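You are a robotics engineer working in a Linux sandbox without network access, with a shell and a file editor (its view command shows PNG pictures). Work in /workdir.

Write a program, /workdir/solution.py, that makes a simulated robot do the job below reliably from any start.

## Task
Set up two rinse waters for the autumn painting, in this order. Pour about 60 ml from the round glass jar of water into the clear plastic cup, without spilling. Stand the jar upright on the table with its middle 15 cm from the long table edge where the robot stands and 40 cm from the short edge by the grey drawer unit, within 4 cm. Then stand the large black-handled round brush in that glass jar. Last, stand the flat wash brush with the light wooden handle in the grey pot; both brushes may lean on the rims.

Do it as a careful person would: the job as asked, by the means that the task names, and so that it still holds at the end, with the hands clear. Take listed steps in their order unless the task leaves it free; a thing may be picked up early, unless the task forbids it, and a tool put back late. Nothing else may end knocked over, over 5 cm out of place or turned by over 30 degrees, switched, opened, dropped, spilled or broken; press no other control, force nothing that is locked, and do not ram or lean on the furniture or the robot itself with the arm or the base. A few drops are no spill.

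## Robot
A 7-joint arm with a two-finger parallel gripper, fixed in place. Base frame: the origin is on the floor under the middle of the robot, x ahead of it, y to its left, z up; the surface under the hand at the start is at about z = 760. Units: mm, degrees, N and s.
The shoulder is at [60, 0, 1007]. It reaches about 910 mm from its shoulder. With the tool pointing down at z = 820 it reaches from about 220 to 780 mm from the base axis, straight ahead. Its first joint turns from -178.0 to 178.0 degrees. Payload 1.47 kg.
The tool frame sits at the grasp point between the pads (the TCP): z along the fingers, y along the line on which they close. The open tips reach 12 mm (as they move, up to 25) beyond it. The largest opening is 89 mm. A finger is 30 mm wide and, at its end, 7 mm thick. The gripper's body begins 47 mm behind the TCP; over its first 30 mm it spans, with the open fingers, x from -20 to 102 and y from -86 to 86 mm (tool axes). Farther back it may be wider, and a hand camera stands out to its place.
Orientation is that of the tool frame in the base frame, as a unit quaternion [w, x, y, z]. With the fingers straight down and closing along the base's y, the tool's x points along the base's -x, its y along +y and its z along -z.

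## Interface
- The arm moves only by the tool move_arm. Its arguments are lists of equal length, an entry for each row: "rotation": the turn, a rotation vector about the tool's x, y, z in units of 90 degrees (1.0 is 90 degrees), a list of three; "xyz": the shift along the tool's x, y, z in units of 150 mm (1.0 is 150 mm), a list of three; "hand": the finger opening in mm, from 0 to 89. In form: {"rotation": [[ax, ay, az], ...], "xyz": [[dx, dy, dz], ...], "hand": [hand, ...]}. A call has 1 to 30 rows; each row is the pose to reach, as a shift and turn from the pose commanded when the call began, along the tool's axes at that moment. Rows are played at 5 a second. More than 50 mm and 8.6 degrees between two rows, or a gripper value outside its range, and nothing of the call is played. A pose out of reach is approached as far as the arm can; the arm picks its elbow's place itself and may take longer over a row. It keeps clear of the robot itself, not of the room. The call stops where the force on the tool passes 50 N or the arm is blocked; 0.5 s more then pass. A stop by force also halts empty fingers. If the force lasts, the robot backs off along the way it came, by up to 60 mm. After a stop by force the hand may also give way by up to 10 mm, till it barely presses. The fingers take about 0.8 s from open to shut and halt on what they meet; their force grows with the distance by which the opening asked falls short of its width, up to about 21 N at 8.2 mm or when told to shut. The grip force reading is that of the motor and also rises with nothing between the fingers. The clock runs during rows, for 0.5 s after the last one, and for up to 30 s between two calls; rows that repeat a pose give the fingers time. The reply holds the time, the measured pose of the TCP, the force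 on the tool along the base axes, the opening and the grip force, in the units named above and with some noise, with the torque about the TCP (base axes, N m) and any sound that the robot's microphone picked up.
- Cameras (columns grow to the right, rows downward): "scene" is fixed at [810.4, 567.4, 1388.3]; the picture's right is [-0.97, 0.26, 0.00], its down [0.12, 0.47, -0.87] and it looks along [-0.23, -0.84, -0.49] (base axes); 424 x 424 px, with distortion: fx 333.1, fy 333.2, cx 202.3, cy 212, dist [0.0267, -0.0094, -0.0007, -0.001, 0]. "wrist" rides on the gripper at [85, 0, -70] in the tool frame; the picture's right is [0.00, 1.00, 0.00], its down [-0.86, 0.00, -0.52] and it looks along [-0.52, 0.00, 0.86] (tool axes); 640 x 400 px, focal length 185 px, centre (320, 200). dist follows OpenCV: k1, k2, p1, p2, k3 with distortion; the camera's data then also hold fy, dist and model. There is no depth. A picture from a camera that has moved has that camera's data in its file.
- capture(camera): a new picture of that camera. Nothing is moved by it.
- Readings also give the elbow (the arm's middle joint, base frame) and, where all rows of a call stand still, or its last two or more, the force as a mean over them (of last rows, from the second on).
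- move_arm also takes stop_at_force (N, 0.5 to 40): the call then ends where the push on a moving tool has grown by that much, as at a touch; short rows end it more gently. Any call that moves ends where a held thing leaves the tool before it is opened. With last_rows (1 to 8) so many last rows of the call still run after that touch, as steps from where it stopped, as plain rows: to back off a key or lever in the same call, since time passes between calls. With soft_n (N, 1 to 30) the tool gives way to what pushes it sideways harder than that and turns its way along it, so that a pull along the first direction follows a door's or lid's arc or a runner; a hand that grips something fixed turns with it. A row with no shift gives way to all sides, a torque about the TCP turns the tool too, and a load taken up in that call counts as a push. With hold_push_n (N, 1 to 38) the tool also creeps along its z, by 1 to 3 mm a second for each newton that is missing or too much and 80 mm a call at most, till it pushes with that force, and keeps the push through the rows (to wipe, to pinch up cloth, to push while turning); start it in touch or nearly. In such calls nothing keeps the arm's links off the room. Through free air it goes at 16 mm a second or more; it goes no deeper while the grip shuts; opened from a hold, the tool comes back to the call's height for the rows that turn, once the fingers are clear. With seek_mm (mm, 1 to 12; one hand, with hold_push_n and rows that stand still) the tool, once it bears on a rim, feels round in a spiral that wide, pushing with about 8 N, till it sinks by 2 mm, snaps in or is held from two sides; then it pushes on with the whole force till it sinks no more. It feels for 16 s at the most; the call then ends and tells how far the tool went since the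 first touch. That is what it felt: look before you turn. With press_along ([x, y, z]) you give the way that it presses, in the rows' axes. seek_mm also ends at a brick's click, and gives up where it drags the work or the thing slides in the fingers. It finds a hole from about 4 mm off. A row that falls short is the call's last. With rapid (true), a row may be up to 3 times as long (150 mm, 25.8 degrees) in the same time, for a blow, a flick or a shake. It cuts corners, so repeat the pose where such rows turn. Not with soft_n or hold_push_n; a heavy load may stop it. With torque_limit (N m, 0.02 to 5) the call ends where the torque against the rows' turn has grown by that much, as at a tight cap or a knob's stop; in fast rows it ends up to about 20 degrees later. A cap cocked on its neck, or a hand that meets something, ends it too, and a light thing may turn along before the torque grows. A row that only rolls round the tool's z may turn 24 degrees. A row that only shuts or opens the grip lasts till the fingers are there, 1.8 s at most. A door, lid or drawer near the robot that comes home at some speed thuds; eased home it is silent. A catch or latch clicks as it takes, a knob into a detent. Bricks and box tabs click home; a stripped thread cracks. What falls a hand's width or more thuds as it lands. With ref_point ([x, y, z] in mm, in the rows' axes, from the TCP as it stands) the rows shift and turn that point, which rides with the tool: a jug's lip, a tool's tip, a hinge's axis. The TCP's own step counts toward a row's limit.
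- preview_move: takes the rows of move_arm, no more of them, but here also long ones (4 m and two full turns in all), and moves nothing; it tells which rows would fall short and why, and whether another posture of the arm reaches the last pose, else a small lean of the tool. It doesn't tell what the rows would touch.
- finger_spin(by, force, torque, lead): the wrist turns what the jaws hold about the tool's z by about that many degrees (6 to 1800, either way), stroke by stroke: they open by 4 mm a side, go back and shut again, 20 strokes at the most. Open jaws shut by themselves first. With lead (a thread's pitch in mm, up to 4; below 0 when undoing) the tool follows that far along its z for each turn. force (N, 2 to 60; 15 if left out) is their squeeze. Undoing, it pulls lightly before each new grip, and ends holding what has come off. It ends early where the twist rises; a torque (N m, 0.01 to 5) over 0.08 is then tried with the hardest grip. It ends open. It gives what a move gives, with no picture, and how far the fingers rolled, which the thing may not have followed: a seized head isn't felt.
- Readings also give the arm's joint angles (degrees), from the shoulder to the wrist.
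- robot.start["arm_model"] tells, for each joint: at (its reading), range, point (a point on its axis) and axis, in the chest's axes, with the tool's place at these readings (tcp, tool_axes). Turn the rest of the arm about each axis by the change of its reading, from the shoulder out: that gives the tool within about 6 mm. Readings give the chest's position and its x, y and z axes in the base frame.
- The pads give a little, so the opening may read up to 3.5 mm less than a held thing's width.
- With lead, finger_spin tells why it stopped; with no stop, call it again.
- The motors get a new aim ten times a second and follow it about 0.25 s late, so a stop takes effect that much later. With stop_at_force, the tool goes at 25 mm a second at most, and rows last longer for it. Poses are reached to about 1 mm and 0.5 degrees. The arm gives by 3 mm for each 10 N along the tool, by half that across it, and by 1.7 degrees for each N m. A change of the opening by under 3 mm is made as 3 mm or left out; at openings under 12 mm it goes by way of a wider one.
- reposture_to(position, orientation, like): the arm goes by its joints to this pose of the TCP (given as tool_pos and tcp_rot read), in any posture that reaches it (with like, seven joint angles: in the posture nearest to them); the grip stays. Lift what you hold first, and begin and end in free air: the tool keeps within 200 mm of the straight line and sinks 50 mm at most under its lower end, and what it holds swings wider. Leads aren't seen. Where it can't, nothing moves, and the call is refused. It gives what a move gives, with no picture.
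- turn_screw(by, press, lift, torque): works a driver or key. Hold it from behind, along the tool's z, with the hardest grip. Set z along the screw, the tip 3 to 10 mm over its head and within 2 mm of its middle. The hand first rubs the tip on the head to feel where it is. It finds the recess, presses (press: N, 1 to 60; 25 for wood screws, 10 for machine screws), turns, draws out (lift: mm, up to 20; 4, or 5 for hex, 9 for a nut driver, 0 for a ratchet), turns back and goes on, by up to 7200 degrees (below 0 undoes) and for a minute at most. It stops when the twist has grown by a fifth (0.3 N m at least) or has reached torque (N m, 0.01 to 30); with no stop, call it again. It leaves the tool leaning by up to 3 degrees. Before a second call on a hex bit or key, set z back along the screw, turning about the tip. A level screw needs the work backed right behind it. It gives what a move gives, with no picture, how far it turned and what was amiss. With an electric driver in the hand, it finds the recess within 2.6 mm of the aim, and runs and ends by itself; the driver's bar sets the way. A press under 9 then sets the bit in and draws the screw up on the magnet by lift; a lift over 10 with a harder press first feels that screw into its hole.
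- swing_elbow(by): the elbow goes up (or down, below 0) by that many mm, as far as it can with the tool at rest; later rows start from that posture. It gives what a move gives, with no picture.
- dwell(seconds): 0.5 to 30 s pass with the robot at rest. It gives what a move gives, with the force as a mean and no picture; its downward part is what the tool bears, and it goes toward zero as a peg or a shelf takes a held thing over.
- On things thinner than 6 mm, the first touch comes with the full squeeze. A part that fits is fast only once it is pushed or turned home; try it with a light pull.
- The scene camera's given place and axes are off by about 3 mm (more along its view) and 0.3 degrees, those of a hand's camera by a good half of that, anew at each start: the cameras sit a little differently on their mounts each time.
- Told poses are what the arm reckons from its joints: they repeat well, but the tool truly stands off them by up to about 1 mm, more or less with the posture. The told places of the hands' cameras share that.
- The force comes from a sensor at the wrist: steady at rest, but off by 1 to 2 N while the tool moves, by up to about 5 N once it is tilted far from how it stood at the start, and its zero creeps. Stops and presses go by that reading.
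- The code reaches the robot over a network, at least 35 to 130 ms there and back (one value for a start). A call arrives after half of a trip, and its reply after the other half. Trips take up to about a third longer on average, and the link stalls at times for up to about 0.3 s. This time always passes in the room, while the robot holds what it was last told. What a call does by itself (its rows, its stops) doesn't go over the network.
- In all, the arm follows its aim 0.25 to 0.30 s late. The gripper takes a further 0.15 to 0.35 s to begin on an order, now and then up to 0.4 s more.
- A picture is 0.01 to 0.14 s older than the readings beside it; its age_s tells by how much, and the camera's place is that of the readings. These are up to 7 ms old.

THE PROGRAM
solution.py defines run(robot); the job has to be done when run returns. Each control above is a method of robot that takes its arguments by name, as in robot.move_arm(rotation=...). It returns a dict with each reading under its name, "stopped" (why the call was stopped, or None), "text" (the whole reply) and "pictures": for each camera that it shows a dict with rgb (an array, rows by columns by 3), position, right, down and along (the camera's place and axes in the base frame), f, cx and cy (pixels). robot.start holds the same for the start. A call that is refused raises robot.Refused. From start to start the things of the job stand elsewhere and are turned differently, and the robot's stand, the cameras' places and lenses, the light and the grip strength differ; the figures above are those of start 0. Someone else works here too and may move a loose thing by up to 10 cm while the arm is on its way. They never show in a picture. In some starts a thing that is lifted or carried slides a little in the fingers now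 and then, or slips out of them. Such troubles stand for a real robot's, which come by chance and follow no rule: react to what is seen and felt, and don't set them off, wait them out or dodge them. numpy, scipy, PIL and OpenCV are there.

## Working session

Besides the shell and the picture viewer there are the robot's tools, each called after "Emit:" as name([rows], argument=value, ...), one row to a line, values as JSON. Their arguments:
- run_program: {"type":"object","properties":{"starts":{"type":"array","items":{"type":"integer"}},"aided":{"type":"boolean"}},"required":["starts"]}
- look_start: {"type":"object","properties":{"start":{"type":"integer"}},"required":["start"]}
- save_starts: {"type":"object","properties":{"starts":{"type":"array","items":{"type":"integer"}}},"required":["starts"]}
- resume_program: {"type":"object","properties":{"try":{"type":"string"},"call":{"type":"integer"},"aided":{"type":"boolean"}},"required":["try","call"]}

Start 0 reads:
t: 0.0
tool_pos: [361.4, -289.1, 1108.9]
tcp_rot: [0.0, 0.0, 1.0, 0.001]
contact_force: [0.0, 0.0, 0.0]
wrist_torque: [0.0, 0.0, 0.0]
finger_gap: 88.8
grasp_force: 0.1
joint angles: [-32.3, -11.4, -10.1, 105.6, -1.9, 85.7, 138.0]
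elbow: [49.0, -3.9, 1303.9]
chest position: [-0.1, -0.0, 1006.9]
chest axes: [[1.0, -0.0002, 0.0], [0.0002, 1.0, 0.0], [0.0, 0.0, 1.0]]
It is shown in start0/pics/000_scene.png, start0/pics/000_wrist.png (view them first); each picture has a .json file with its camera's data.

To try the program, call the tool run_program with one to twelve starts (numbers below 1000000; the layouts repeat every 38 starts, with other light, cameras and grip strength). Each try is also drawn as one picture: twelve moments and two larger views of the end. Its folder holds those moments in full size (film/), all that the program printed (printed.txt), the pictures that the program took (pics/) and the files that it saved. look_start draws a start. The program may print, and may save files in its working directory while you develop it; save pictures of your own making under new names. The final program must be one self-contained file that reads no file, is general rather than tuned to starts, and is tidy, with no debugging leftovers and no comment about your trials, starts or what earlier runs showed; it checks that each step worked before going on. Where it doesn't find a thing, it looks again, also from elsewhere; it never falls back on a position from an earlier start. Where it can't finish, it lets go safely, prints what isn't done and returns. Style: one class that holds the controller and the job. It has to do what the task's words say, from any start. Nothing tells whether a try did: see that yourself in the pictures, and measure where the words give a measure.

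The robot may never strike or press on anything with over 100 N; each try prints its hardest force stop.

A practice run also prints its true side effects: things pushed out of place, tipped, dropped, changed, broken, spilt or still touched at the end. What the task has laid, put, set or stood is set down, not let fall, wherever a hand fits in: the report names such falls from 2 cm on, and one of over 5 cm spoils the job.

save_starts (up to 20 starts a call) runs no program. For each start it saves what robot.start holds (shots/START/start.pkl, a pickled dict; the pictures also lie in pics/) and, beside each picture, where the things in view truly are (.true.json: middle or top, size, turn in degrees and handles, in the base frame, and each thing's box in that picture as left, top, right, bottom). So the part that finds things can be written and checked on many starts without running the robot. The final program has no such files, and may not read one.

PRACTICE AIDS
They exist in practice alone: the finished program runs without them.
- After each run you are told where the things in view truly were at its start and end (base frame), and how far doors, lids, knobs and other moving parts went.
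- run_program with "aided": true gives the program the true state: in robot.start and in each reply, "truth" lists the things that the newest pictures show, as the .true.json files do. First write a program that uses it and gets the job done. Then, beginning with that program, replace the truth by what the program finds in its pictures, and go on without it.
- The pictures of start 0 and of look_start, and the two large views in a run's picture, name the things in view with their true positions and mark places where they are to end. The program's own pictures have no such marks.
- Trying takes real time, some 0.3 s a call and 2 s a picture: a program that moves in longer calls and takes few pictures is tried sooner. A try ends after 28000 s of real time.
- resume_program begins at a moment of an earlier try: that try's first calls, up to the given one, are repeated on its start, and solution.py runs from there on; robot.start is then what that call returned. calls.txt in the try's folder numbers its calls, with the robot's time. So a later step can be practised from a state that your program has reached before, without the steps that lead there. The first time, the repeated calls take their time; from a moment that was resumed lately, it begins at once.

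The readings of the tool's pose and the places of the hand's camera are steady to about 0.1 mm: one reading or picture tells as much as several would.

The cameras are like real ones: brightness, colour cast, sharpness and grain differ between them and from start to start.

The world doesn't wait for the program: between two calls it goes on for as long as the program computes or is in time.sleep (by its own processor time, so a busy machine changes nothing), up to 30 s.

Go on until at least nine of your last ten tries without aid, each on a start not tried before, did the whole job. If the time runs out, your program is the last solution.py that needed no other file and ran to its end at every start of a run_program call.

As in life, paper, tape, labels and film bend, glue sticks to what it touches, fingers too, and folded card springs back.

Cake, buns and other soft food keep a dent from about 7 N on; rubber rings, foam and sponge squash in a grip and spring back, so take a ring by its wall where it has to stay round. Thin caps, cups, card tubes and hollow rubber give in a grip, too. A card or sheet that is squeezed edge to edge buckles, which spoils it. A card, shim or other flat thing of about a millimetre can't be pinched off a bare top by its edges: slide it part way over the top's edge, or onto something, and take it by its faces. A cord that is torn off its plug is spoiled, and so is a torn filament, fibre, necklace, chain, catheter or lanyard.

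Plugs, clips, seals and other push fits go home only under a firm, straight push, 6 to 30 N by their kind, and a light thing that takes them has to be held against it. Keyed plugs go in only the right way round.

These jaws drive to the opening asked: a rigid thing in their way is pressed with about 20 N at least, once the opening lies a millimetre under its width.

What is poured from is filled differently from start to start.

```bash
cd /workdir && ls -laR . | head -50 && cat start0/pics/*.json && nproc && free -g && python3 -c "import cv2, scipy, numpy; print(cv2.__version__, scipy.__version__, numpy.__version__)"; pip list 2>/dev/null
```

```text
.:
total 16
drwxr-xr-x  4 agent agent 4096 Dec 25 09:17 .
drwxr-xr-x 22 root  root  4096 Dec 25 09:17 ..
drwxr-xr-x  2 agent agent 4096 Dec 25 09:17 pics
drwxr-xr-x  3 agent agent 4096 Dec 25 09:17 start0

./pics:
total 8
drwxr-xr-x 2 agent agent 4096 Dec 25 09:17 .
drwxr-xr-x 4 agent agent 4096 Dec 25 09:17 ..

./start0:
total 12
drwxr-xr-x 3 agent agent 4096 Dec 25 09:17 .
drwxr-xr-x 4 agent agent 4096 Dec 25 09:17 ..
drwxr-xr-x 2 agent agent 4096 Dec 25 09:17 pics

./start0/pics:
total 632
drwxr-xr-x 2 agent agent   4096 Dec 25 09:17 .
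drwxr-xr-x 3 agent agent   4096 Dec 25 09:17 ..
-rw-r--r-- 1 agent agent    274 Jan  1  1970 000_scene.json
-rw-r--r-- 1 agent agent 274890 Jan  1  1970 000_scene.png
-rw-r--r-- 1 agent agent    191 Jan  1  1970 000_wrist.json
-rw-r--r-- 1 agent agent 349158 Jan  1  1970 000_wrist.png
{"position": [810.4, 567.4, 1388.3], "right": [-0.9663, 0.2575, 0.0], "down": [0.125, 0.4691, -0.8742], "along": [-0.2252, -0.8448, -0.4855], "f": 333.1, "cx": 202.3, "cy": 212.0, "fy": 333.2, "dist": [0.0267, -0.0094, -0.0007, -0.001, 0], "model": "radial", "age_s": 0.112}{"position": [275.4, -289.4, 1179.1], "right": [0.0002, 1.0, 0.0024], "down": [0.8554, -0.0014, 0.518], "along": [0.518, 0.002, -0.8554], "f": 185.4, "cx": 320.0, "cy": 200.0, "age_s": 0.017}2
               total        used        free      shared  buff/cache   available
Mem:               3           0           3           0           0           3
Swap:              0           0           0
4.12.0 1.16.1 2.3.5
```

View /workdir/start0/pics/000_scene.png

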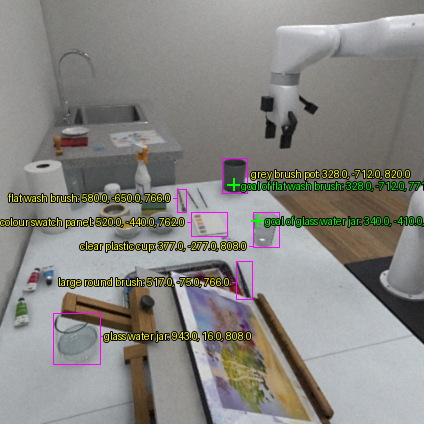

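View /workdir/start0/pics/000_wrist.png

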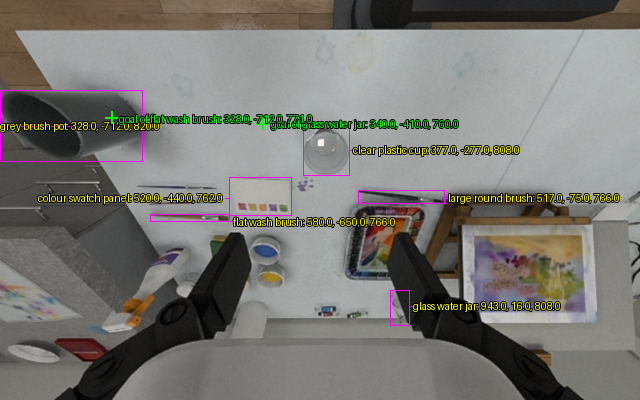

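Emit:
save_starts(starts=[0,1,2,3,4,5,6,7,8,9,10,11,12,13,14,15,16,17,18,19])

```text
shots/0: start.pkl, pics/000_scene.true.json, pics/000_wrist.true.json
shots/1: start.pkl, pics/000_scene.true.json, pics/000_wrist.true.json
shots/2: start.pkl, pics/000_scene.true.json, pics/000_wrist.true.json
shots/3: start.pkl, pics/000_scene.true.json, pics/000_wrist.true.json
shots/4: start.pkl, pics/000_scene.true.json, pics/000_wrist.true.json
shots/5: start.pkl, pics/000_scene.true.json, pics/000_wrist.true.json
shots/6: start.pkl, pics/000_scene.true.json, pics/000_wrist.true.json
shots/7: start.pkl, pics/000_scene.true.json, pics/000_wrist.true.json
shots/8: start.pkl, pics/000_scene.true.json, pics/000_wrist.true.json
shots/9: start.pkl, pics/000_scene.true.json, pics/000_wrist.true.json
shots/10: start.pkl, pics/000_scene.true.json, pics/000_wrist.true.json
shots/11: start.pkl, pics/000_scene.true.json, pics/000_wrist.true.json
shots/12: start.pkl, pics/000_scene.true.json, pics/000_wrist.true.json
shots/13: start.pkl, pics/000_scene.true.json, pics/000_wrist.true.json
shots/14: start.pkl, pics/000_scene.true.json, pics/000_wrist.true.json
shots/15: start.pkl, pics/000_scene.true.json, pics/000_wrist.true.json
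shots/16: start.pkl, pics/000_scene.true.json, pics/000_wrist.true.json
shots/17: start.pkl, pics/000_scene.true.json, pics/000_wrist.true.json
shots/18: start.pkl, pics/000_scene.true.json, pics/000_wrist.true.json
shots/19: start.pkl, pics/000_scene.true.json, pics/000_wrist.true.json
```

```bash
cd /workdir && ls -R shots/0; cat shots/0/pics/*.true.json; python3 -c "
import pickle,pprint
d=pickle.load(open('shots/0/start.pkl','rb'))
for k,v in d.items():
    if k=='pictures':
        for c,p in v.items():
            print(c,{a:(b if a!='rgb' else b.shape) for a,b in p.items()})
    else: print(k); pprint.pprint(v,width=200)
"
```

```text
shots/0:
pics
start.pkl

shots/0/pics:
000_scene.json
000_scene.png
000_scene.true.json
000_wrist.json
000_wrist.png
000_wrist.true.json
{"time_s": 0.0, "things": [{"name": "glass water jar", "centre": [943.0, 16.0, 808.0], "size": [88.0, 86.0, 96.0], "yaw": 151.0, "tilt": 0, "foot_top_z": [760.0, 856.0], "box": [53, 313, 100, 364]}, {"name": "clear plastic cup", "centre": [377.0, -277.0, 808.0], "size": [81.0, 79.0, 96.0], "yaw": -123.0, "tilt": 0, "foot_top_z": [760.0, 856.0], "box": [253, 212, 279, 247]}, {"name": "painting table front", "top": [325.0, 80.0, 760.0], "size": [1600.0, 250.0], "yaw": -90.0}, {"name": "large round brush", "centre": [517.0, -75.0, 766.0], "size": [235.0, 12.0, 12.0], "yaw": 82.0, "tilt": 0, "foot_top_z": [760.0, 772.0], "box": [236, 261, 252, 299]}, {"name": "flat wash brush", "centre": [580.0, -650.0, 766.0], "size": [210.0, 18.0, 12.0], "yaw": 86.0, "tilt": 0, "foot_top_z": [760.0, 772.0], "box": [177, 189, 186, 212]}, {"name": "grey brush pot", "centre": [328.0, -712.0, 820.0], "size": [102.0, 100.0, 120.0], "yaw": 7.0, "tilt": 0, "foot_top_z": [760.0, 880.0], "box": [222, 158, 247, 193]}, {"name":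 "colour swatch panel", "centre": [520.0, -440.0, 762.0], "size": [150.0, 105.0, 4.0], "yaw": -93.0, "tilt": 0, "foot_top_z": [760.0, 764.0], "box": [191, 212, 227, 236]}]}{"time_s": 0.0, "things": [{"name": "glass water jar", "centre": [943.0, 16.0, 808.0], "size": [88.0, 86.0, 96.0], "yaw": 151.0, "tilt": 0, "foot_top_z": [760.0, 856.0], "box": [390, 290, 409, 325]}, {"name": "clear plastic cup", "centre": [377.0, -277.0, 808.0], "size": [81.0, 79.0, 96.0], "yaw": -123.0, "tilt": 0, "foot_top_z": [760.0, 856.0], "box": [303, 127, 349, 175]}, {"name": "painting table front", "top": [325.0, 80.0, 760.0], "size": [1600.0, 250.0], "yaw": -90.0}, {"name": "large round brush", "centre": [517.0, -75.0, 766.0], "size": [235.0, 12.0, 12.0], "yaw": 82.0, "tilt": 0, "foot_top_z": [760.0, 772.0], "box": [358, 190, 444, 203]}, {"name": "flat wash brush", "centre": [580.0, -650.0, 766.0], "size": [210.0, 18.0, 12.0], "yaw": 86.0, "tilt": 0, "foot_top_z": [760.0, 772.0], "box": [150, 214, 229, 221]}, {"name": "grey brush pot", "centre": [328.0, -712.0, 820.0], "size": [102.0, 100.0, 120.0], "yaw": 7.0, "tilt": 0, "foot_top_z": [760.0, 880.0], "box": [0, 90, 142, 161]}, {"name": "colour swatch panel", "centre": [520.0, -440.0, 762.0], "size": [150.0, 105.0, 4.0], "yaw": -93.0, "tilt": 0, "foot_top_z": [760.0, 764.0], "box": [229, 177, 291, 215]}]}stopped
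None
text
('t: 0.0\n'
 'tool_pos: [361.4, -289.1, 1108.9]\n'
 'tcp_rot: [0.0, 0.0, 1.0, 0.001]\n'
 'contact_force: [0.0, 0.0, 0.0]\n'
 'wrist_torque: [0.0, 0.0, 0.0]\n'
 'finger_gap: 88.8\n'
 'grasp_force: 0.1\n'
 'joint angles: [-32.3, -11.4, -10.1, 105.6, -1.9, 85.7, 138.0]\n'
 'elbow: [49.0, -3.9, 1303.9]\n'
 'chest position: [-0.1, -0.0, 1006.9]\n'
 'chest axes: [[1.0, -0.0002, 0.0], [0.0002, 1.0, 0.0], [0.0, 0.0, 1.0]]')
t
0.0
tool_pos
[361.4, -289.1, 1108.9]
tcp_rot
[0.0, 0.0, 1.0, 0.001]
contact_force
[0.0, 0.0, 0.0]
wrist_torque
[0.0, 0.0, 0.0]
finger_gap
88.8
grasp_force
0.1
joint angles
[-32.3, -11.4, -10.1, 105.6, -1.9, 85.7, 138.0]
elbow
[49.0, -3.9, 1303.9]
chest position
[-0.1, -0.0, 1006.9]
chest axes
[[1.0, -0.0002, 0.0], [0.0002, 1.0, 0.0], [0.0, 0.0, 1.0]]
scene {'position': array([ 810.4,  567.4, 1388.3]), 'right': array([-0.9663,  0.2575,  0.    ]), 'down': array([ 0.125 ,  0.4691, -0.8742]), 'along': array([-0.2252, -0.8448, -0.4855]), 'f': 333.1, 'cx': 202.3, 'cy': 212.0, 'fy': 333.2, 'dist': array([ 0.0267, -0.0094, -0.0007, -0.001 ,  0.    ]), 'model': 'radial', 'age_s': 0.112, 'rgb': (424, 424, 3)}
wrist {'position': array([ 275.4, -289.4, 1179.1]), 'right': array([2.0e-04, 1.0e+00, 2.4e-03]), 'down': array([ 0.8554, -0.0014,  0.518 ]), 'along': array([ 0.518 ,  0.002 , -0.8554]), 'f': 185.4, 'cx': 320.0, 'cy': 200.0, 'age_s': 0.017, 'rgb': (400, 640, 3)}
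arm_model
{'at': [-32.26, -11.45, -10.12, 105.6, -1.91, 85.7, 137.98],
 'axis': [[0.0, 0.0, 1.0], [0.5338, 0.8456, 0.0], [-0.1679, 0.106, 0.9801], [0.6711, 0.7405, 0.0349], [0.7406, -0.6677, -0.0753], [0.6697, 0.7427, 0.0016], [0.0009, 0.0014, -1.0]],
 'point': [[60.0, 0.0, 0.0], [60.0, 0.0, 0.0], [10.8, 31.0, 287.2], [48.7, -3.8, 297.4], [304.9, -238.4, 348.9], [304.9, -238.4, 348.9], [361.4, -289.2, 251.9]],
 'range': [[-175.0, 175.0], [-116.0, 118.0], [-175.0, 175.0], [-3.0, 181.0], [-175.0, 175.0], [-95.0, 178.0], [-175.0, 175.0]],
 'slides': [False, False, False, False, False, False, False],
 'tcp': [361.6, -289.0, 102.1],
 'tool_axes': [[-1.0, 0.0004, -0.0009], [0.0004, 1.0, 0.0014], [0.0009, 0.0014, -1.0]]}
```

```bash
cd /workdir && python3 -c "
import pickle,json,glob
for s in range(20):
    d=pickle.load(open(f'shots/{s}/start.pkl','rb'))
    th={}
    for c in ('scene','wrist'):
        for t in json.load(open(f'shots/{s}/pics/000_{c}.true.json'))['things']:
            th.setdefault(t['name'],dict(t,seen=''))['seen']+=c[0]
    print(s,d['tool_pos'],d['tcp_rot'],d['pictures']['scene']['position'],d['pictures']['scene']['f'],d['pictures']['wrist']['f'], d['chest position'])
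    for n,t in th.items():
        print('    ',n,t.get('centre',t.get('top')),t['size'],t['yaw'],t['seen'])
"
python3 -c "
from PIL import Image
W=Image.new('RGB',(424*4,424*3))
for s in range(12):
    W.paste(Image.open(f'/workdir/shots/{s}/pics/000_scene.png'),(424*(s%4),424*(s//4)))
W.save('/workdir/m_scene.png')
W=Image.new('RGB',(640*3,400*4))
for s in range(12):
    W.paste(Image.open(f'/workdir/shots/{s}/pics/000_wrist.png'),(640*(s%3),400*(s//3)))
W.save('/workdir/m_wrist.png')
"
```

```text
0 [361.4, -289.1, 1108.9] [0.0, 0.0, 1.0, 0.001] [ 810.4  567.4 1388.3] 333.1 185.4 [-0.1, -0.0, 1006.9]
     glass water jar [943.0, 16.0, 808.0] [88.0, 86.0, 96.0] 151.0 sw
     clear plastic cup [377.0, -277.0, 808.0] [81.0, 79.0, 96.0] -123.0 sw
     painting table front [325.0, 80.0, 760.0] [1600.0, 250.0] -90.0 sw
     large round brush [517.0, -75.0, 766.0] [235.0, 12.0, 12.0] 82.0 sw
     flat wash brush [580.0, -650.0, 766.0] [210.0, 18.0, 12.0] 86.0 sw
     grey brush pot [328.0, -712.0, 820.0] [102.0, 100.0, 120.0] 7.0 sw
     colour swatch panel [520.0, -440.0, 762.0] [150.0, 105.0, 4.0] -93.0 sw
1 [457.4, 70.0, 1162.7] [0.0, 0.0, 1.0, 0.001] [ 402.   717.3 1285.9] 333.0 185.4 [0.1, -0.1, 1007.2]
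     glass water jar [787.0, -150.0, 808.0] [88.0, 86.0, 96.0] -8.0 sw
     clear plastic cup [268.0, -50.0, 808.0] [81.0, 79.0, 96.0] 116.0 sw
     painting table front [325.0, 230.0, 760.0] [1600.0, 250.0] -90.0 sw
     large round brush [517.0, 75.0, 766.0] [235.0, 12.0, 12.0] 82.0 sw
     flat wash brush [448.0, -417.0, 766.0] [210.0, 18.0, 12.0] -89.0 sw
     grey brush pot [285.0, -416.0, 820.0] [102.0, 100.0, 120.0] 102.0 sw
     autumn painting [648.0, 347.0, 898.0] [305.0, 224.0, 12.0] -90.0 swTraceback (most recent call last):
  File "<string>", line 11, in <module>
    print('    ',n,t.get('centre',t.get('top')),t['size'],t['yaw'],t['seen'])
                                                ~^^^^^^^^
KeyError: 'size'
```

View /workdir/m_scene.png

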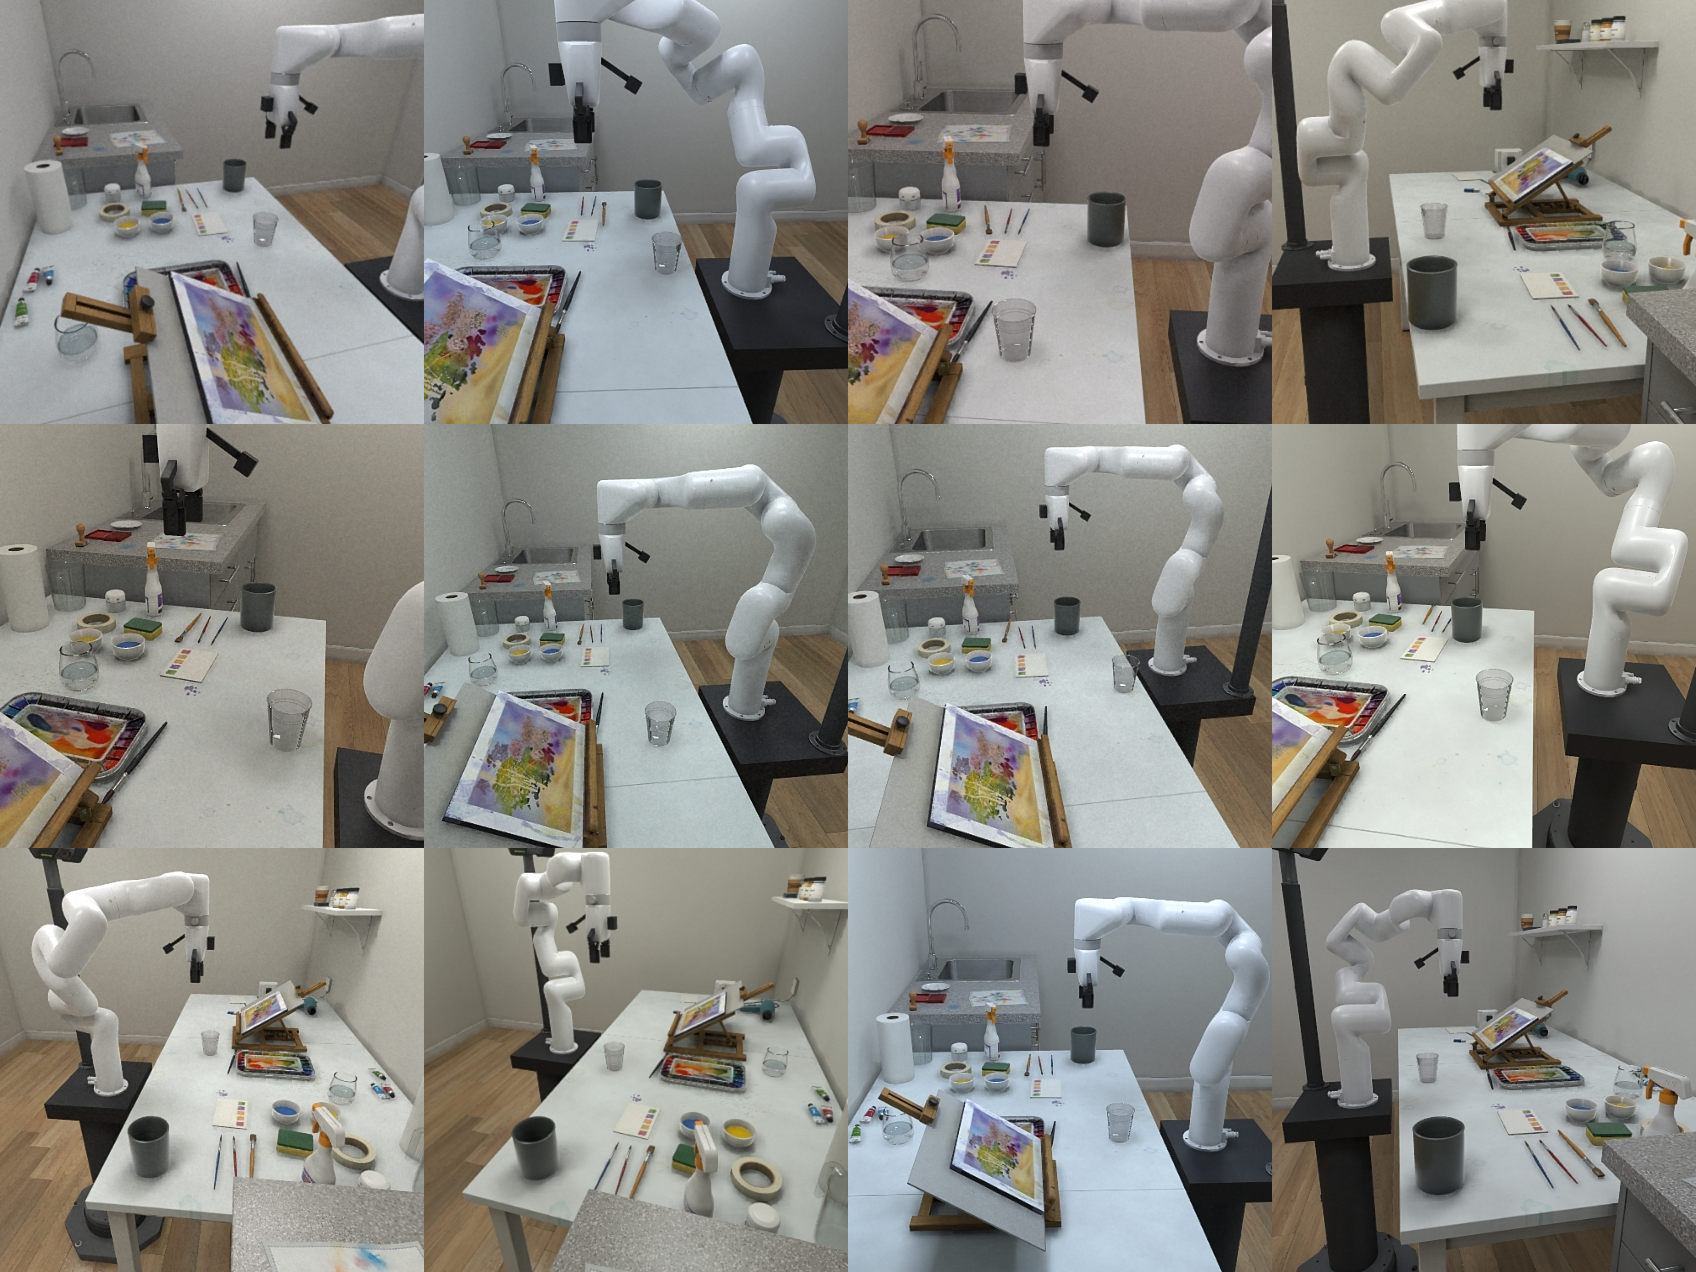

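View /workdir/m_wrist.png

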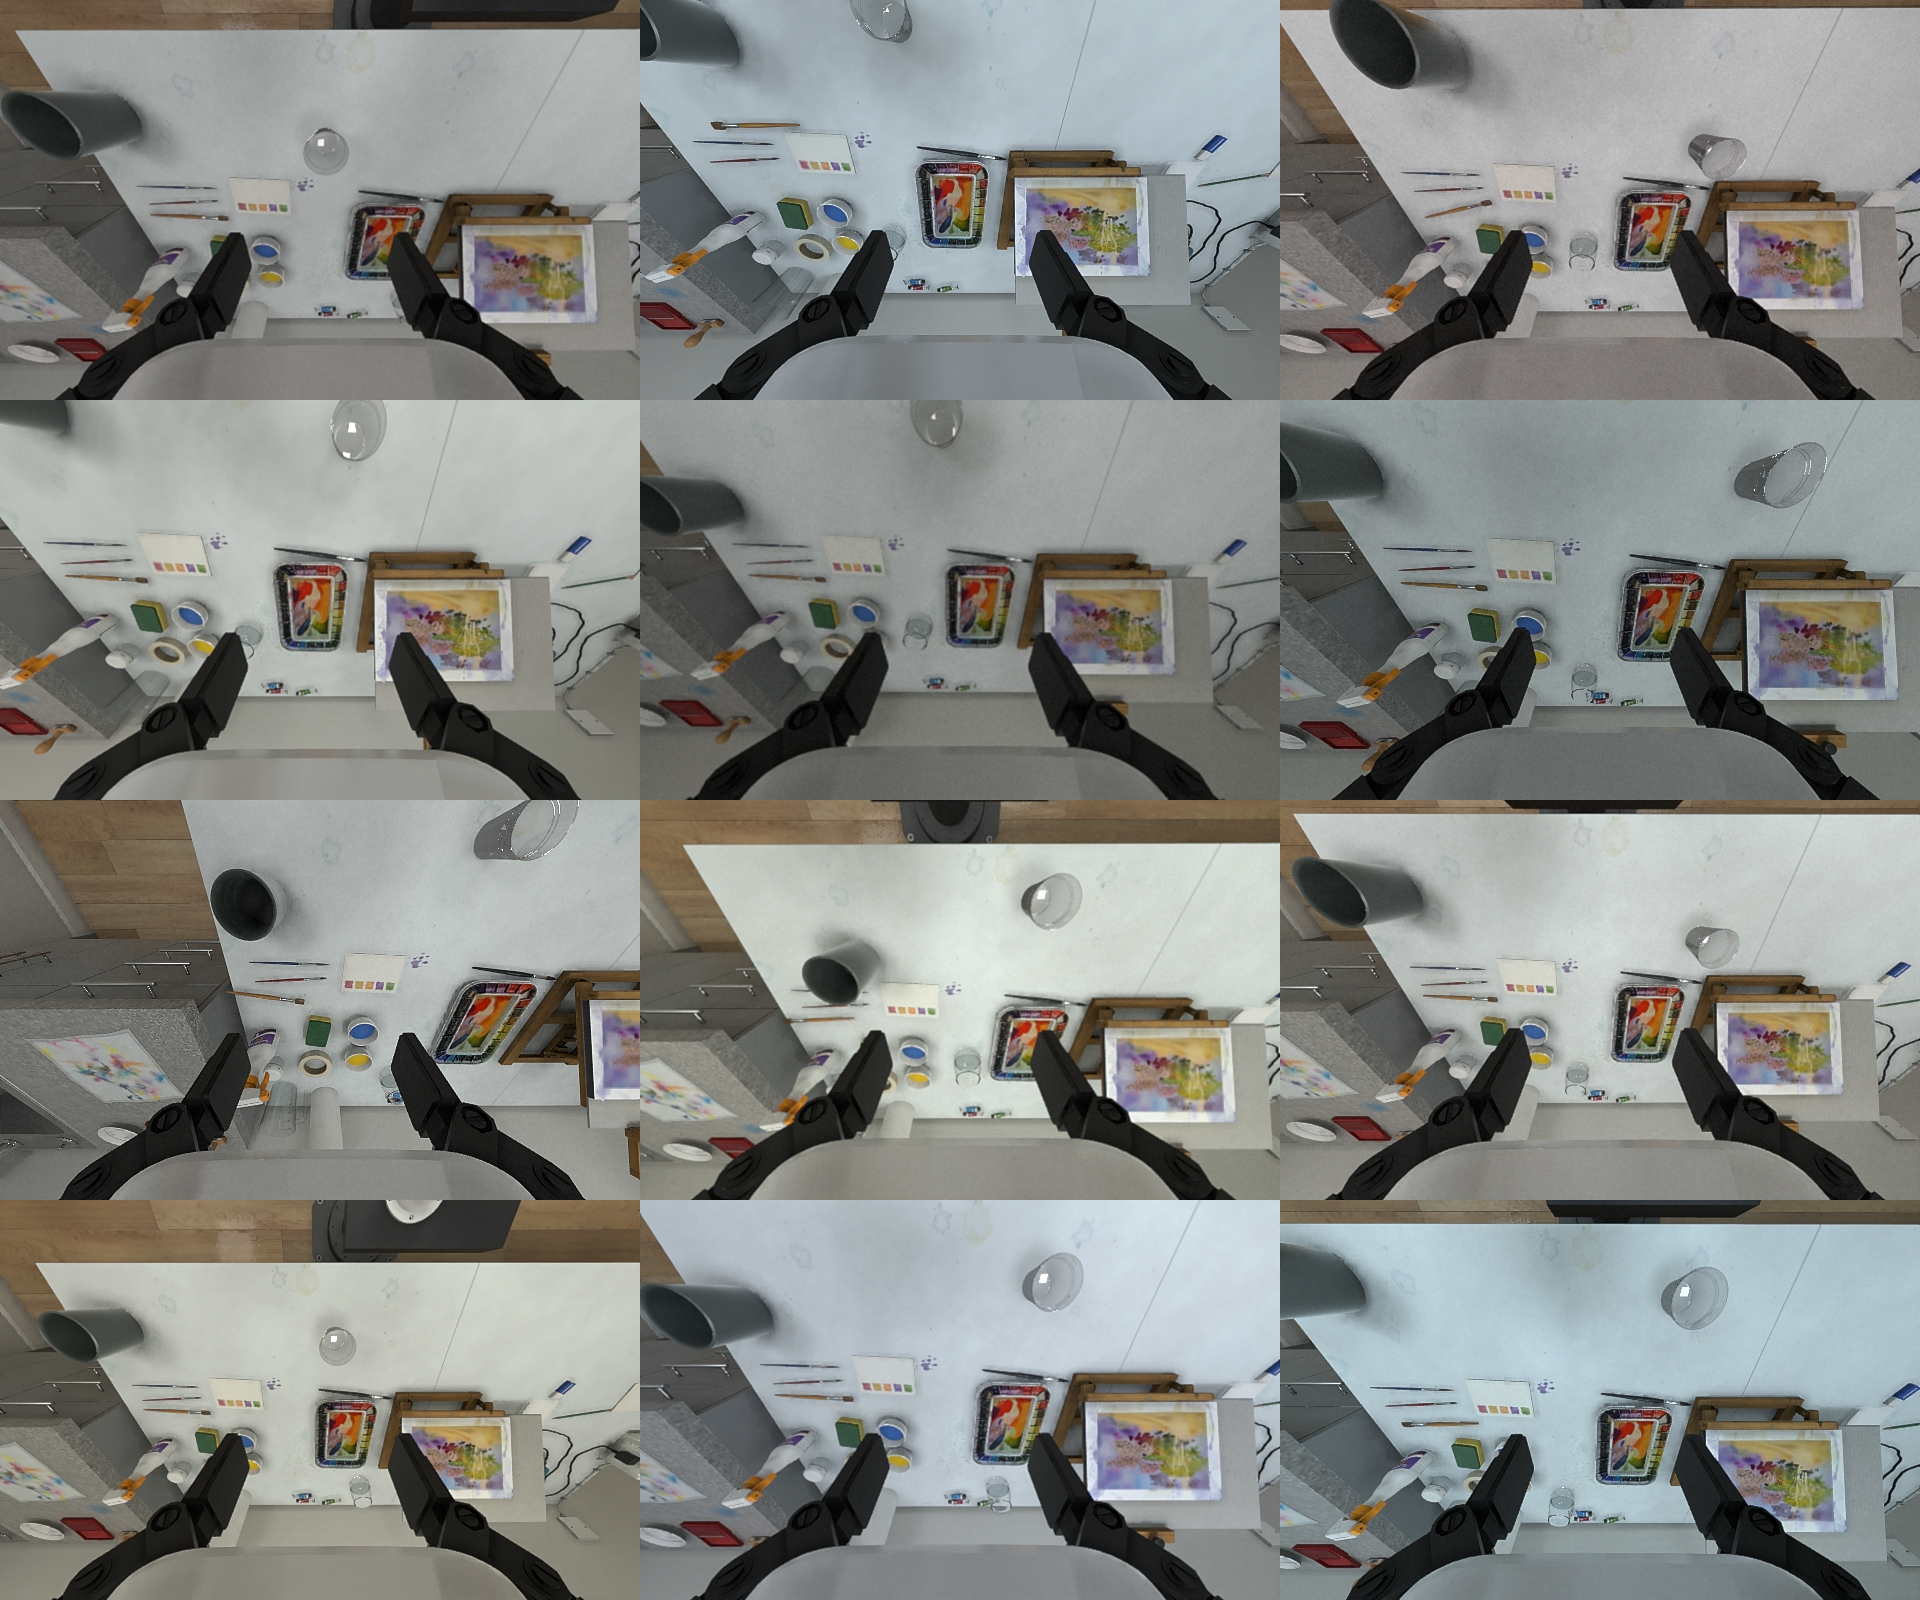

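Emit:
save_starts(starts=[20,21,22,23,24,25,26,27,28,29,30,31,32,33,34,35,36,37,38,39])

```text
shots/20: start.pkl, pics/000_scene.true.json, pics/000_wrist.true.json
shots/21: start.pkl, pics/000_scene.true.json, pics/000_wrist.true.json
shots/22: start.pkl, pics/000_scene.true.json, pics/000_wrist.true.json
shots/23: start.pkl, pics/000_scene.true.json, pics/000_wrist.true.json
shots/24: start.pkl, pics/000_scene.true.json, pics/000_wrist.true.json
shots/25: start.pkl, pics/000_scene.true.json, pics/000_wrist.true.json
shots/26: start.pkl, pics/000_scene.true.json, pics/000_wrist.true.json
shots/27: start.pkl, pics/000_scene.true.json, pics/000_wrist.true.json
shots/28: start.pkl, pics/000_scene.true.json, pics/000_wrist.true.json
shots/29: start.pkl, pics/000_scene.true.json, pics/000_wrist.true.json
shots/30: start.pkl, pics/000_scene.true.json, pics/000_wrist.true.json
shots/31: start.pkl, pics/000_scene.true.json, pics/000_wrist.true.json
shots/32: start.pkl, pics/000_scene.true.json, pics/000_wrist.true.json
shots/33: start.pkl, pics/000_scene.true.json, pics/000_wrist.true.json
shots/34: start.pkl, pics/000_scene.true.json, pics/000_wrist.true.json
shots/35: start.pkl, pics/000_scene.true.json, pics/000_wrist.true.json
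shots/36: start.pkl, pics/000_scene.true.json, pics/000_wrist.true.json
shots/37: start.pkl, pics/000_scene.true.json, pics/000_wrist.true.json
shots/38: start.pkl, pics/000_scene.true.json, pics/000_wrist.true.json
shots/39: start.pkl, pics/000_scene.true.json, pics/000_wrist.true.json
```

```bash
cd /workdir && python3 -c "
import pickle,json,glob
allth={}
for s in range(40):
    d=pickle.load(open(f'shots/{s}/start.pkl','rb'))
    th={}
    for c in ('scene','wrist'):
        for t in json.load(open(f'shots/{s}/pics/000_{c}.true.json'))['things']:
            th.setdefault(t['name'],dict(t,seen=''))['seen']+=c[0]
    f=lambda n: (lambda t: '%4d %4d %4d %-2s'%(t['centre'][0],t['centre'][1],t['yaw'],t['seen']) if t else ' '*17)(th.get(n))
    tb=th.get('painting table front')
    print('%2d'%s,[int(v) for v in d['tool_pos']],'T',tb and (tb['top'],tb['yaw']),'J',f('glass water jar'),'C',f('clear plastic cup'),'R',f('large round brush'),'F',f('flat wash brush'),'P',f('grey brush pot'), d['pictures']['scene']['position'].astype(int), d['pictures']['wrist']['f'])
    for n,t in th.items(): allth.setdefault(n,(s,t))
for n,t in allth.items(): print(t)
"

```

```text
 0 [361, -289, 1108] T ([325.0, 80.0, 760.0], -90.0) J  943   16  151 sw C  377 -277 -123 sw R  517  -75   82 sw F  580 -650   86 sw P  328 -712    7 sw [ 810  567 1388] 185.4
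 1 [457, 70, 1162] T ([325.0, 230.0, 760.0], -90.0) J  787 -150   -8 sw C  268  -50  116 sw R  517   75   82 sw F  448 -417  -89 sw P  285 -416  102 sw [ 402  717 1285] 185.4
 2 [441, -148, 1125] T ([375.0, 180.0, 760.0], -90.0) J  764 -199   20 sw C  474   86  140 sw R  567   25   82 sw F  648 -551  104 sw P  306 -446 -104 sw [ 323 1008 1420] 185.4
 3 [457, 71, 1153] T ([325.0, 230.0, 760.0], -90.0) J  757 -146    5 sw C  297  130    9 sw R  517   75   82 sw F  580 -500   86 sw P  237 -423    3 sw [  141 -1497  1278] 185.4
 4 [446, -58, 1180] T ([325.0, 180.0, 760.0], -90.0) J  742 -187  -79 sw C  263  -94  163 sw R  517   25   82 sw F  580 -550   86 sw P  392 -618  138 sw [ 247  610 1320] 185.4
 5 [455, -156, 1107] T ([325.0, 180.0, 760.0], -90.0) J  903 -209   34 sw C  356  127 -164 sw R  517   25   82 sw F  580 -550   86 sw P  338 -617  163 sw [ 511  776 1400] 185.4
 6 [413, -172, 1137] T ([325.0, 480.0, 760.0], -90.0) J  906   79  134 sw C  254  140   -4 sw R  517  325   82 sw F  585 -321   80 sw P  356 -293 -161 sw [ 623 1229 1490] 185.4
 7 [392, 43, 1120] T ([375.0, 430.0, 760.0], -90.0) J  777   65 -116 sw C  330  197  -44 sw R  567  275   82 sw F  631 -363  -87 sw P  458 -196  -84 sw [ 272  864 1281] 185.4
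 8 [387, 55, 1160] T ([325.0, 380.0, 760.0], -90.0) J  893  -27 -162 sw C  414  295  -34 sw R  517  225   82 sw F  580 -350   86 sw P  317 -384  169 sw [ 509 -983 1391] 185.4
 9 [323, -187, 1193] T ([325.0, 80.0, 760.0], -90.0) J  944  -21 -166 sw C  351 -147  122 sw R  517  -75   82 sw F  580 -650   86 sw P  325 -689  -67 sw [  712 -1223  1391] 185.4
10 [408, -147, 1138] T ([325.0, 180.0, 760.0], -90.0) J  958   -8 -129 sw C  318   10   72 sw R  517   25   82 sw F  580 -550   86 sw P  366 -608   11 sw [ 579 1447 1595] 185.4
11 [363, -39, 1095] T ([325.0, 230.0, 760.0], -90.0) J  915 -173  130 sw C  295  102  -99 sw R  517   75   82 sw F  597 -476  -89 sw P  271 -529   37 sw [  208 -1205  1209] 185.4
12 [390, -26, 1142] T ([325.0, 130.0, 760.0], -90.0) J  779 -261  -57 sw C  244 -142  -15 sw R  517  -25   82 sw F  580 -600   86 sw P  241 -529 -160 sw [ 709  604 1231] 185.4
13 [377, 102, 1177] T ([325.0, 180.0, 760.0], -90.0) J  940 -112   38 sw C  389 -190   -2 sw R  517   25   82 sw F  447 -696   -1 sw P  242 -613  -80 sw [ 588  677 1307] 185.4
14 [466, -196, 1161] T ([325.0, 180.0, 760.0], -90.0) J  929  -89   60 sw C  366   65   59 sw R  517   25   82 sw F  566 -575   89 sw P  338 -551  -77 sw [ 223  702 1293] 185.4
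15 [184, -306, 1161] T ([325.0, 130.0, 760.0], -90.0) J  716 -281   79 sw C  242 -175   65 sw R  517  -25   82 sw F  580 -600   86 sw P  325 -563 -121 sw [ 932  466 1217] 185.4
16 [391, 17, 1132] T ([325.0, 380.0, 760.0], -90.0) J  930   24   40 sw C  354  230   61 sw R  517  225   82 sw F  599 -374  -78 sw P  253 -310  122 sw [ 814 -961 1362] 185.4
17 [368, 24, 1112] T ([325.0, 480.0, 760.0], -90.0) J  949   -8 -118 sw C  397  128  129 sw R  517  325   82 sw F  442 -309  -90 sw P  356 -257  107 sw [ 152  853 1347] 185.4
18 [299, -252, 1184] T ([325.0, 380.0, 760.0], -90.0) J  937   50  138 sw C  348  177  134 sw R  517  225   82 sw F  607 -328  -84 sw P  278 -299  155 sw [ 537  888 1389] 185.4
19 [271, -293, 1092] T ([325.0, 380.0, 760.0], -90.0) J  750  -14   14 sw C  277   79  -95 sw R  517  225   82 sw F  603 -409 -102 sw P  286 -311 -149 sw [ 899  716 1265] 185.4
20 [478, 237, 1161] T ([325.0, 280.0, 760.0], -90.0) J  930  -58   40 sw C  336  -30   14 sw R  517  125   82 sw F  595 -445  103 sw P  257 -430   59 sw [  56 1042 1444] 185.4
21 [390, 33, 1098] T ([325.0, 180.0, 760.0], -90.0) J  746 -211  -21 sw C  392 -125 -127 sw R  517   25   82 sw F  580 -550   86 sw P  333 -539  106 sw [ 948 -968 1315] 185.4
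22 [250, -384, 1140] T ([325.0, 230.0, 760.0], -90.0) J  887 -157  130 sw C  341  143  109 sw R  517   75   82 sw F  581 -538  -81 sw P  342 -580 -105 sw [ 764  804 1289] 185.4
23 [370, -176, 1126] T ([325.0, 180.0, 760.0], -90.0) J  943   20  -38 sw C  248 -101  -18 sw R  517   25   82 sw F  603 -462   92 sw P  316 -486 -174 sw [ 919  663 1273] 185.4
24 [201, -416, 1169] T ([325.0, 180.0, 760.0], -90.0) J  709 -230   55 sw C  382  -65   13 sw R  517   25   82 sw F  580 -550   86 sw P  343 -570 -148 sw [1014 -963 1187] 185.4
25 [369, 87, 1170] T ([325.0, 230.0, 760.0], -90.0) J  935 -128   81 sw C  295  150 -172 sw R  517   75   82 sw F  443 -403   95 sw P  269 -555    6 sw [-277 -914 1193] 185.4
26 [364, 142, 1127] T ([375.0, 230.0, 760.0], -90.0) J  802 -158   44 sw C  366  185 -152 sw R  567   75   82 sw F  630 -500   86 sw P  295 -524  -78 sw [  497 -1135  1323] 185.4
27 [376, -227, 1102] T ([325.0, 380.0, 760.0], -90.0) J  785  -19   37 sw C  337  218    9 sw R  517  225   82 sw F  532 -499 -179 sw P  289 -404 -101 sw [-153 -749 1368] 185.4
28 [473, -202, 1128] T ([325.0, 380.0, 760.0], -90.0) J  946   29  159 sw C  330   44   61 sw R  517  225   82 sw F  580 -350   86 sw P  267 -281  -16 sw [ 883 1165 1447] 185.4
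29 [191, -404, 1129] T ([325.0, 180.0, 760.0], -90.0) J  918   -8  152 sw C  372 -168 -131 sw R  517   25   82 sw F  603 -568   95 sw P  368 -581  110 sw [ 739  924 1486] 185.4
30 [206, -366, 1197] T ([325.0, 280.0, 760.0], -90.0) J  958  -54  -94 sw C  284  -84   61 sw R  517  125   82 sw F  580 -450   86 sw P  346 -462  -27 sw [  917 -1012  1255] 185.4
31 [332, -321, 1119] T ([325.0, 280.0, 760.0], -90.0) J  815 -125  -46 sw C  230  144   74 sw R  517  125   82 sw F  580 -450   86 sw P  353 -340   -4 sw [ 653  823 1288] 185.4
32 [464, -255, 1152] T ([325.0, 180.0, 760.0], -90.0) J  905 -211 -142 sw C  398 -139  -83 sw R  517   25   82 sw F  580 -550   86 sw P  404 -581  170 sw [ 356  612 1266] 185.4
33 [376, -265, 1154] T ([325.0, 230.0, 760.0], -90.0) J  771 -171   94 sw C  379 -113 -173 sw R  517   75   82 sw F  580 -500   86 sw P  373 -571  161 sw [ 827  568 1300] 185.4
34 [390, -28, 1172] T ([325.0, 580.0, 760.0], -90.0) J  935   84  120 sw C  235  218  -24 sw R  517  425   82 sw F  577 -139  -86 sw P  408 -142  -90 sw [ 775 1338 1524] 185.4
35 [339, 195, 1155] T ([325.0, 380.0, 760.0], -90.0) J  948   25  177 sw C  409  218  119 sw R  517  225   82 sw F  609 -371   93 sw P  350 -268   27 sw [   7  657 1337] 185.4
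36 [380, -92, 1143] T ([325.0, 180.0, 760.0], -90.0) J  830 -231 -166 sw C  335   77   20 sw R  517   25   82 sw F  605 -594   90 sw P  238 -497  -78 sw [  687 -1208  1306] 185.4
37 [330, -324, 1145] T ([325.0, 130.0, 760.0], -90.0) J  906   33   96 sw C  341   81   61 sw R  517  -25   82 sw F  580 -600   86 sw P  340 -512  115 sw [ 663 1084 1427] 185.4
38 [320, 10, 1191] T ([325.0, 80.0, 760.0], -90.0) J  943   16  151 sw C  377 -277 -123 sw R  517  -75   82 sw F  580 -650   86 sw P  328 -712    7 sw [ 837  967 1307] 185.4
39 [369, 0, 1197] T ([325.0, 230.0, 760.0], -90.0) J  787 -150   -8 sw C  268  -50  116 sw R  517   75   82 sw F  448 -417  -89 sw P  285 -416  102 sw [ 581  715 1257] 185.4
(0, {'name': 'glass water jar', 'centre': [943.0, 16.0, 808.0], 'size': [88.0, 86.0, 96.0], 'yaw': 151.0, 'tilt': 0, 'foot_top_z': [760.0, 856.0], 'box': [53, 313, 100, 364], 'seen': 'sw'})
(0, {'name': 'clear plastic cup', 'centre': [377.0, -277.0, 808.0], 'size': [81.0, 79.0, 96.0], 'yaw': -123.0, 'tilt': 0, 'foot_top_z': [760.0, 856.0], 'box': [253, 212, 279, 247], 'seen': 'sw'})
(0, {'name': 'painting table front', 'top': [325.0, 80.0, 760.0], 'size': [1600.0, 250.0], 'yaw': -90.0, 'seen': 'sw'})
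(0, {'name': 'large round brush', 'centre': [517.0, -75.0, 766.0], 'size': [235.0, 12.0, 12.0], 'yaw': 82.0, 'tilt': 0, 'foot_top_z': [760.0, 772.0], 'box': [236, 261, 252, 299], 'seen': 'sw'})
(0, {'name': 'flat wash brush', 'centre': [580.0, -650.0, 766.0], 'size': [210.0, 18.0, 12.0], 'yaw': 86.0, 'tilt': 0, 'foot_top_z': [760.0, 772.0], 'box': [177, 189, 186, 212], 'seen': 'sw'})
(0, {'name': 'grey brush pot', 'centre': [328.0, -712.0, 820.0], 'size': [102.0, 100.0, 120.0], 'yaw': 7.0, 'tilt': 0, 'foot_top_z': [760.0, 880.0], 'box': [222, 158, 247, 193], 'seen': 'sw'})
(0, {'name': 'colour swatch panel', 'centre': [520.0, -440.0, 762.0], 'size': [150.0, 105.0, 4.0], 'yaw': -93.0, 'tilt': 0, 'foot_top_z': [760.0, 764.0], 'box': [191, 212, 227, 236], 'seen': 'sw'})
(1, {'name': 'autumn painting', 'centre': [648.0, 347.0, 898.0], 'size': [305.0, 224.0, 12.0], 'yaw': -90.0, 'tilt': 33, 'foot_top_z': [831.0, 964.0], 'box': [-23, 258, 118, 437], 'seen': 'sw'})
(1, {'name': 'easel frame', 'centre': [654.0, 334.0, 887.0], 'handles': [[890.0, 332.0, 1035.0]], 'moves': 'turns', 'axis': [0.0, -1.0, 0.0], 'pivot': [534.0, 340.0, 801.0], 'now': 33.2, 'shut_open': [33.0, 60.0], 'box': [80, 301, 132, 436], 'seen': 'sw'})
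(3, {'name': 'mixing tray', 'centre': [682.0, 47.0, 771.0], 'size': [122.0, 220.0, 16.0], 'yaw': -91.0, 'tilt': 0, 'foot_top_z': [763.0, 779.0], 'box': [254, 226, 333, 242], 'seen': 'sw'})
(5, {'name': 'paint palette', 'centre': [688.0, -6.0, 771.0], 'size': [200.0, 309.0, 22.0], 'yaw': -91.0, 'tilt': 0, 'foot_top_z': [760.0, 782.0], 'box': [82, 264, 170, 301], 'seen': 'sw'})
(5, {'name': 'blue wash dish', 'centre': [690.0, -350.0, 781.0], 'size': [88.0, 86.0, 43.0], 'yaw': -90.0, 'tilt': 0, 'foot_top_z': [760.0, 803.0], 'box': [115, 220, 139, 237], 'seen': 'sw'})
(6, {'name': 'water spray bottle trigger', 'centre': [709.0, -301.0, 940.0], 'handles': [[707.0, -295.0, 935.0]], 'moves': 'turns', 'axis': [-0.94, -0.34, 0.0], 'pivot': [711.0, -305.0, 963.0], 'now': -0.0, 'shut_open': [0.0, 20.0], 'box': [120, 161, 125, 173], 'seen': 'sw'})
(6, {'name': 'rigger brush', 'centre': [490.0, -250.0, 763.0], 'size': [200.0, 7.0, 7.0], 'yaw': 88.0, 'tilt': 0, 'foot_top_z': [760.0, 767.0], 'box': [184, 201, 188, 225], 'seen': 'sw'})
(6, {'name': 'fine round brush', 'centre': [535.0, -250.0, 763.0], 'size': [190.0, 7.0, 7.0], 'yaw': 93.0, 'tilt': 0, 'foot_top_z': [760.0, 767.0], 'box': [170, 203, 178, 225], 'seen': 'sw'})
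(20, {'name': 'grey drawing board', 'centre': [678.0, 451.0, 908.0], 'size': [406.0, 305.0, 4.0], 'yaw': -90.0, 'tilt': 33, 'foot_top_z': [823.0, 993.0], 'box': [-23, 211, 28, 437], 'seen': 'sw'})
(20, {'name': 'easel top clamp', 'centre': [806.0, 382.0, 1006.0], 'handles': [[796.0, 382.0, 1025.0]], 'moves': 'slides', 'axis': [0.84, 0.0, 0.55], 'now': -0.0, 'shut_open': [0.0, 85.0], 'seen': 'sw'})
(28, {'name': 'sponge', 'centre': [700.0, -280.0, 776.0], 'corners': [[749.0, -258.0, 763.0], [661.0, -243.0, 763.0], [651.0, -302.0, 777.0], [739.0, -317.0, 789.0]], 'top_z': 792.0, 'box': [119, 237, 149, 254], 'seen': 'sw'})
(28, {'name': 'water spray bottle', 'centre': [720.0, -430.0, 872.0], 'size': [99.0, 52.0, 225.0], 'yaw': -70.0, 'tilt': 0, 'foot_top_z': [760.0, 985.0], 'box': [111, 171, 131, 236], 'seen': 'sw'})
```

```bash
cd /workdir && python3 -c "
from PIL import Image
import json
W=Image.new('RGB',(320*5,320*3))
i=0
for s in [0,2,4,5,7,12,13,14,19,21,23,24,30,32,33]:
    im=Image.open(f'shots/{s}/pics/000_scene.png')
    for t in json.load(open(f'shots/{s}/pics/000_scene.true.json'))['things']:
        if t['name']=='glass water jar':
            b=t['box'];cx=(b[0]+b[2])//2;cy=(b[1]+b[3])//2
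            W.paste(im.crop((cx-40,cy-40,cx+40,cy+40)).resize((320,320),Image.BICUBIC),(320*(i%5),320*(i//5)))
    i+=1
W.save('m.png')
"
```

```text
(no output)
```

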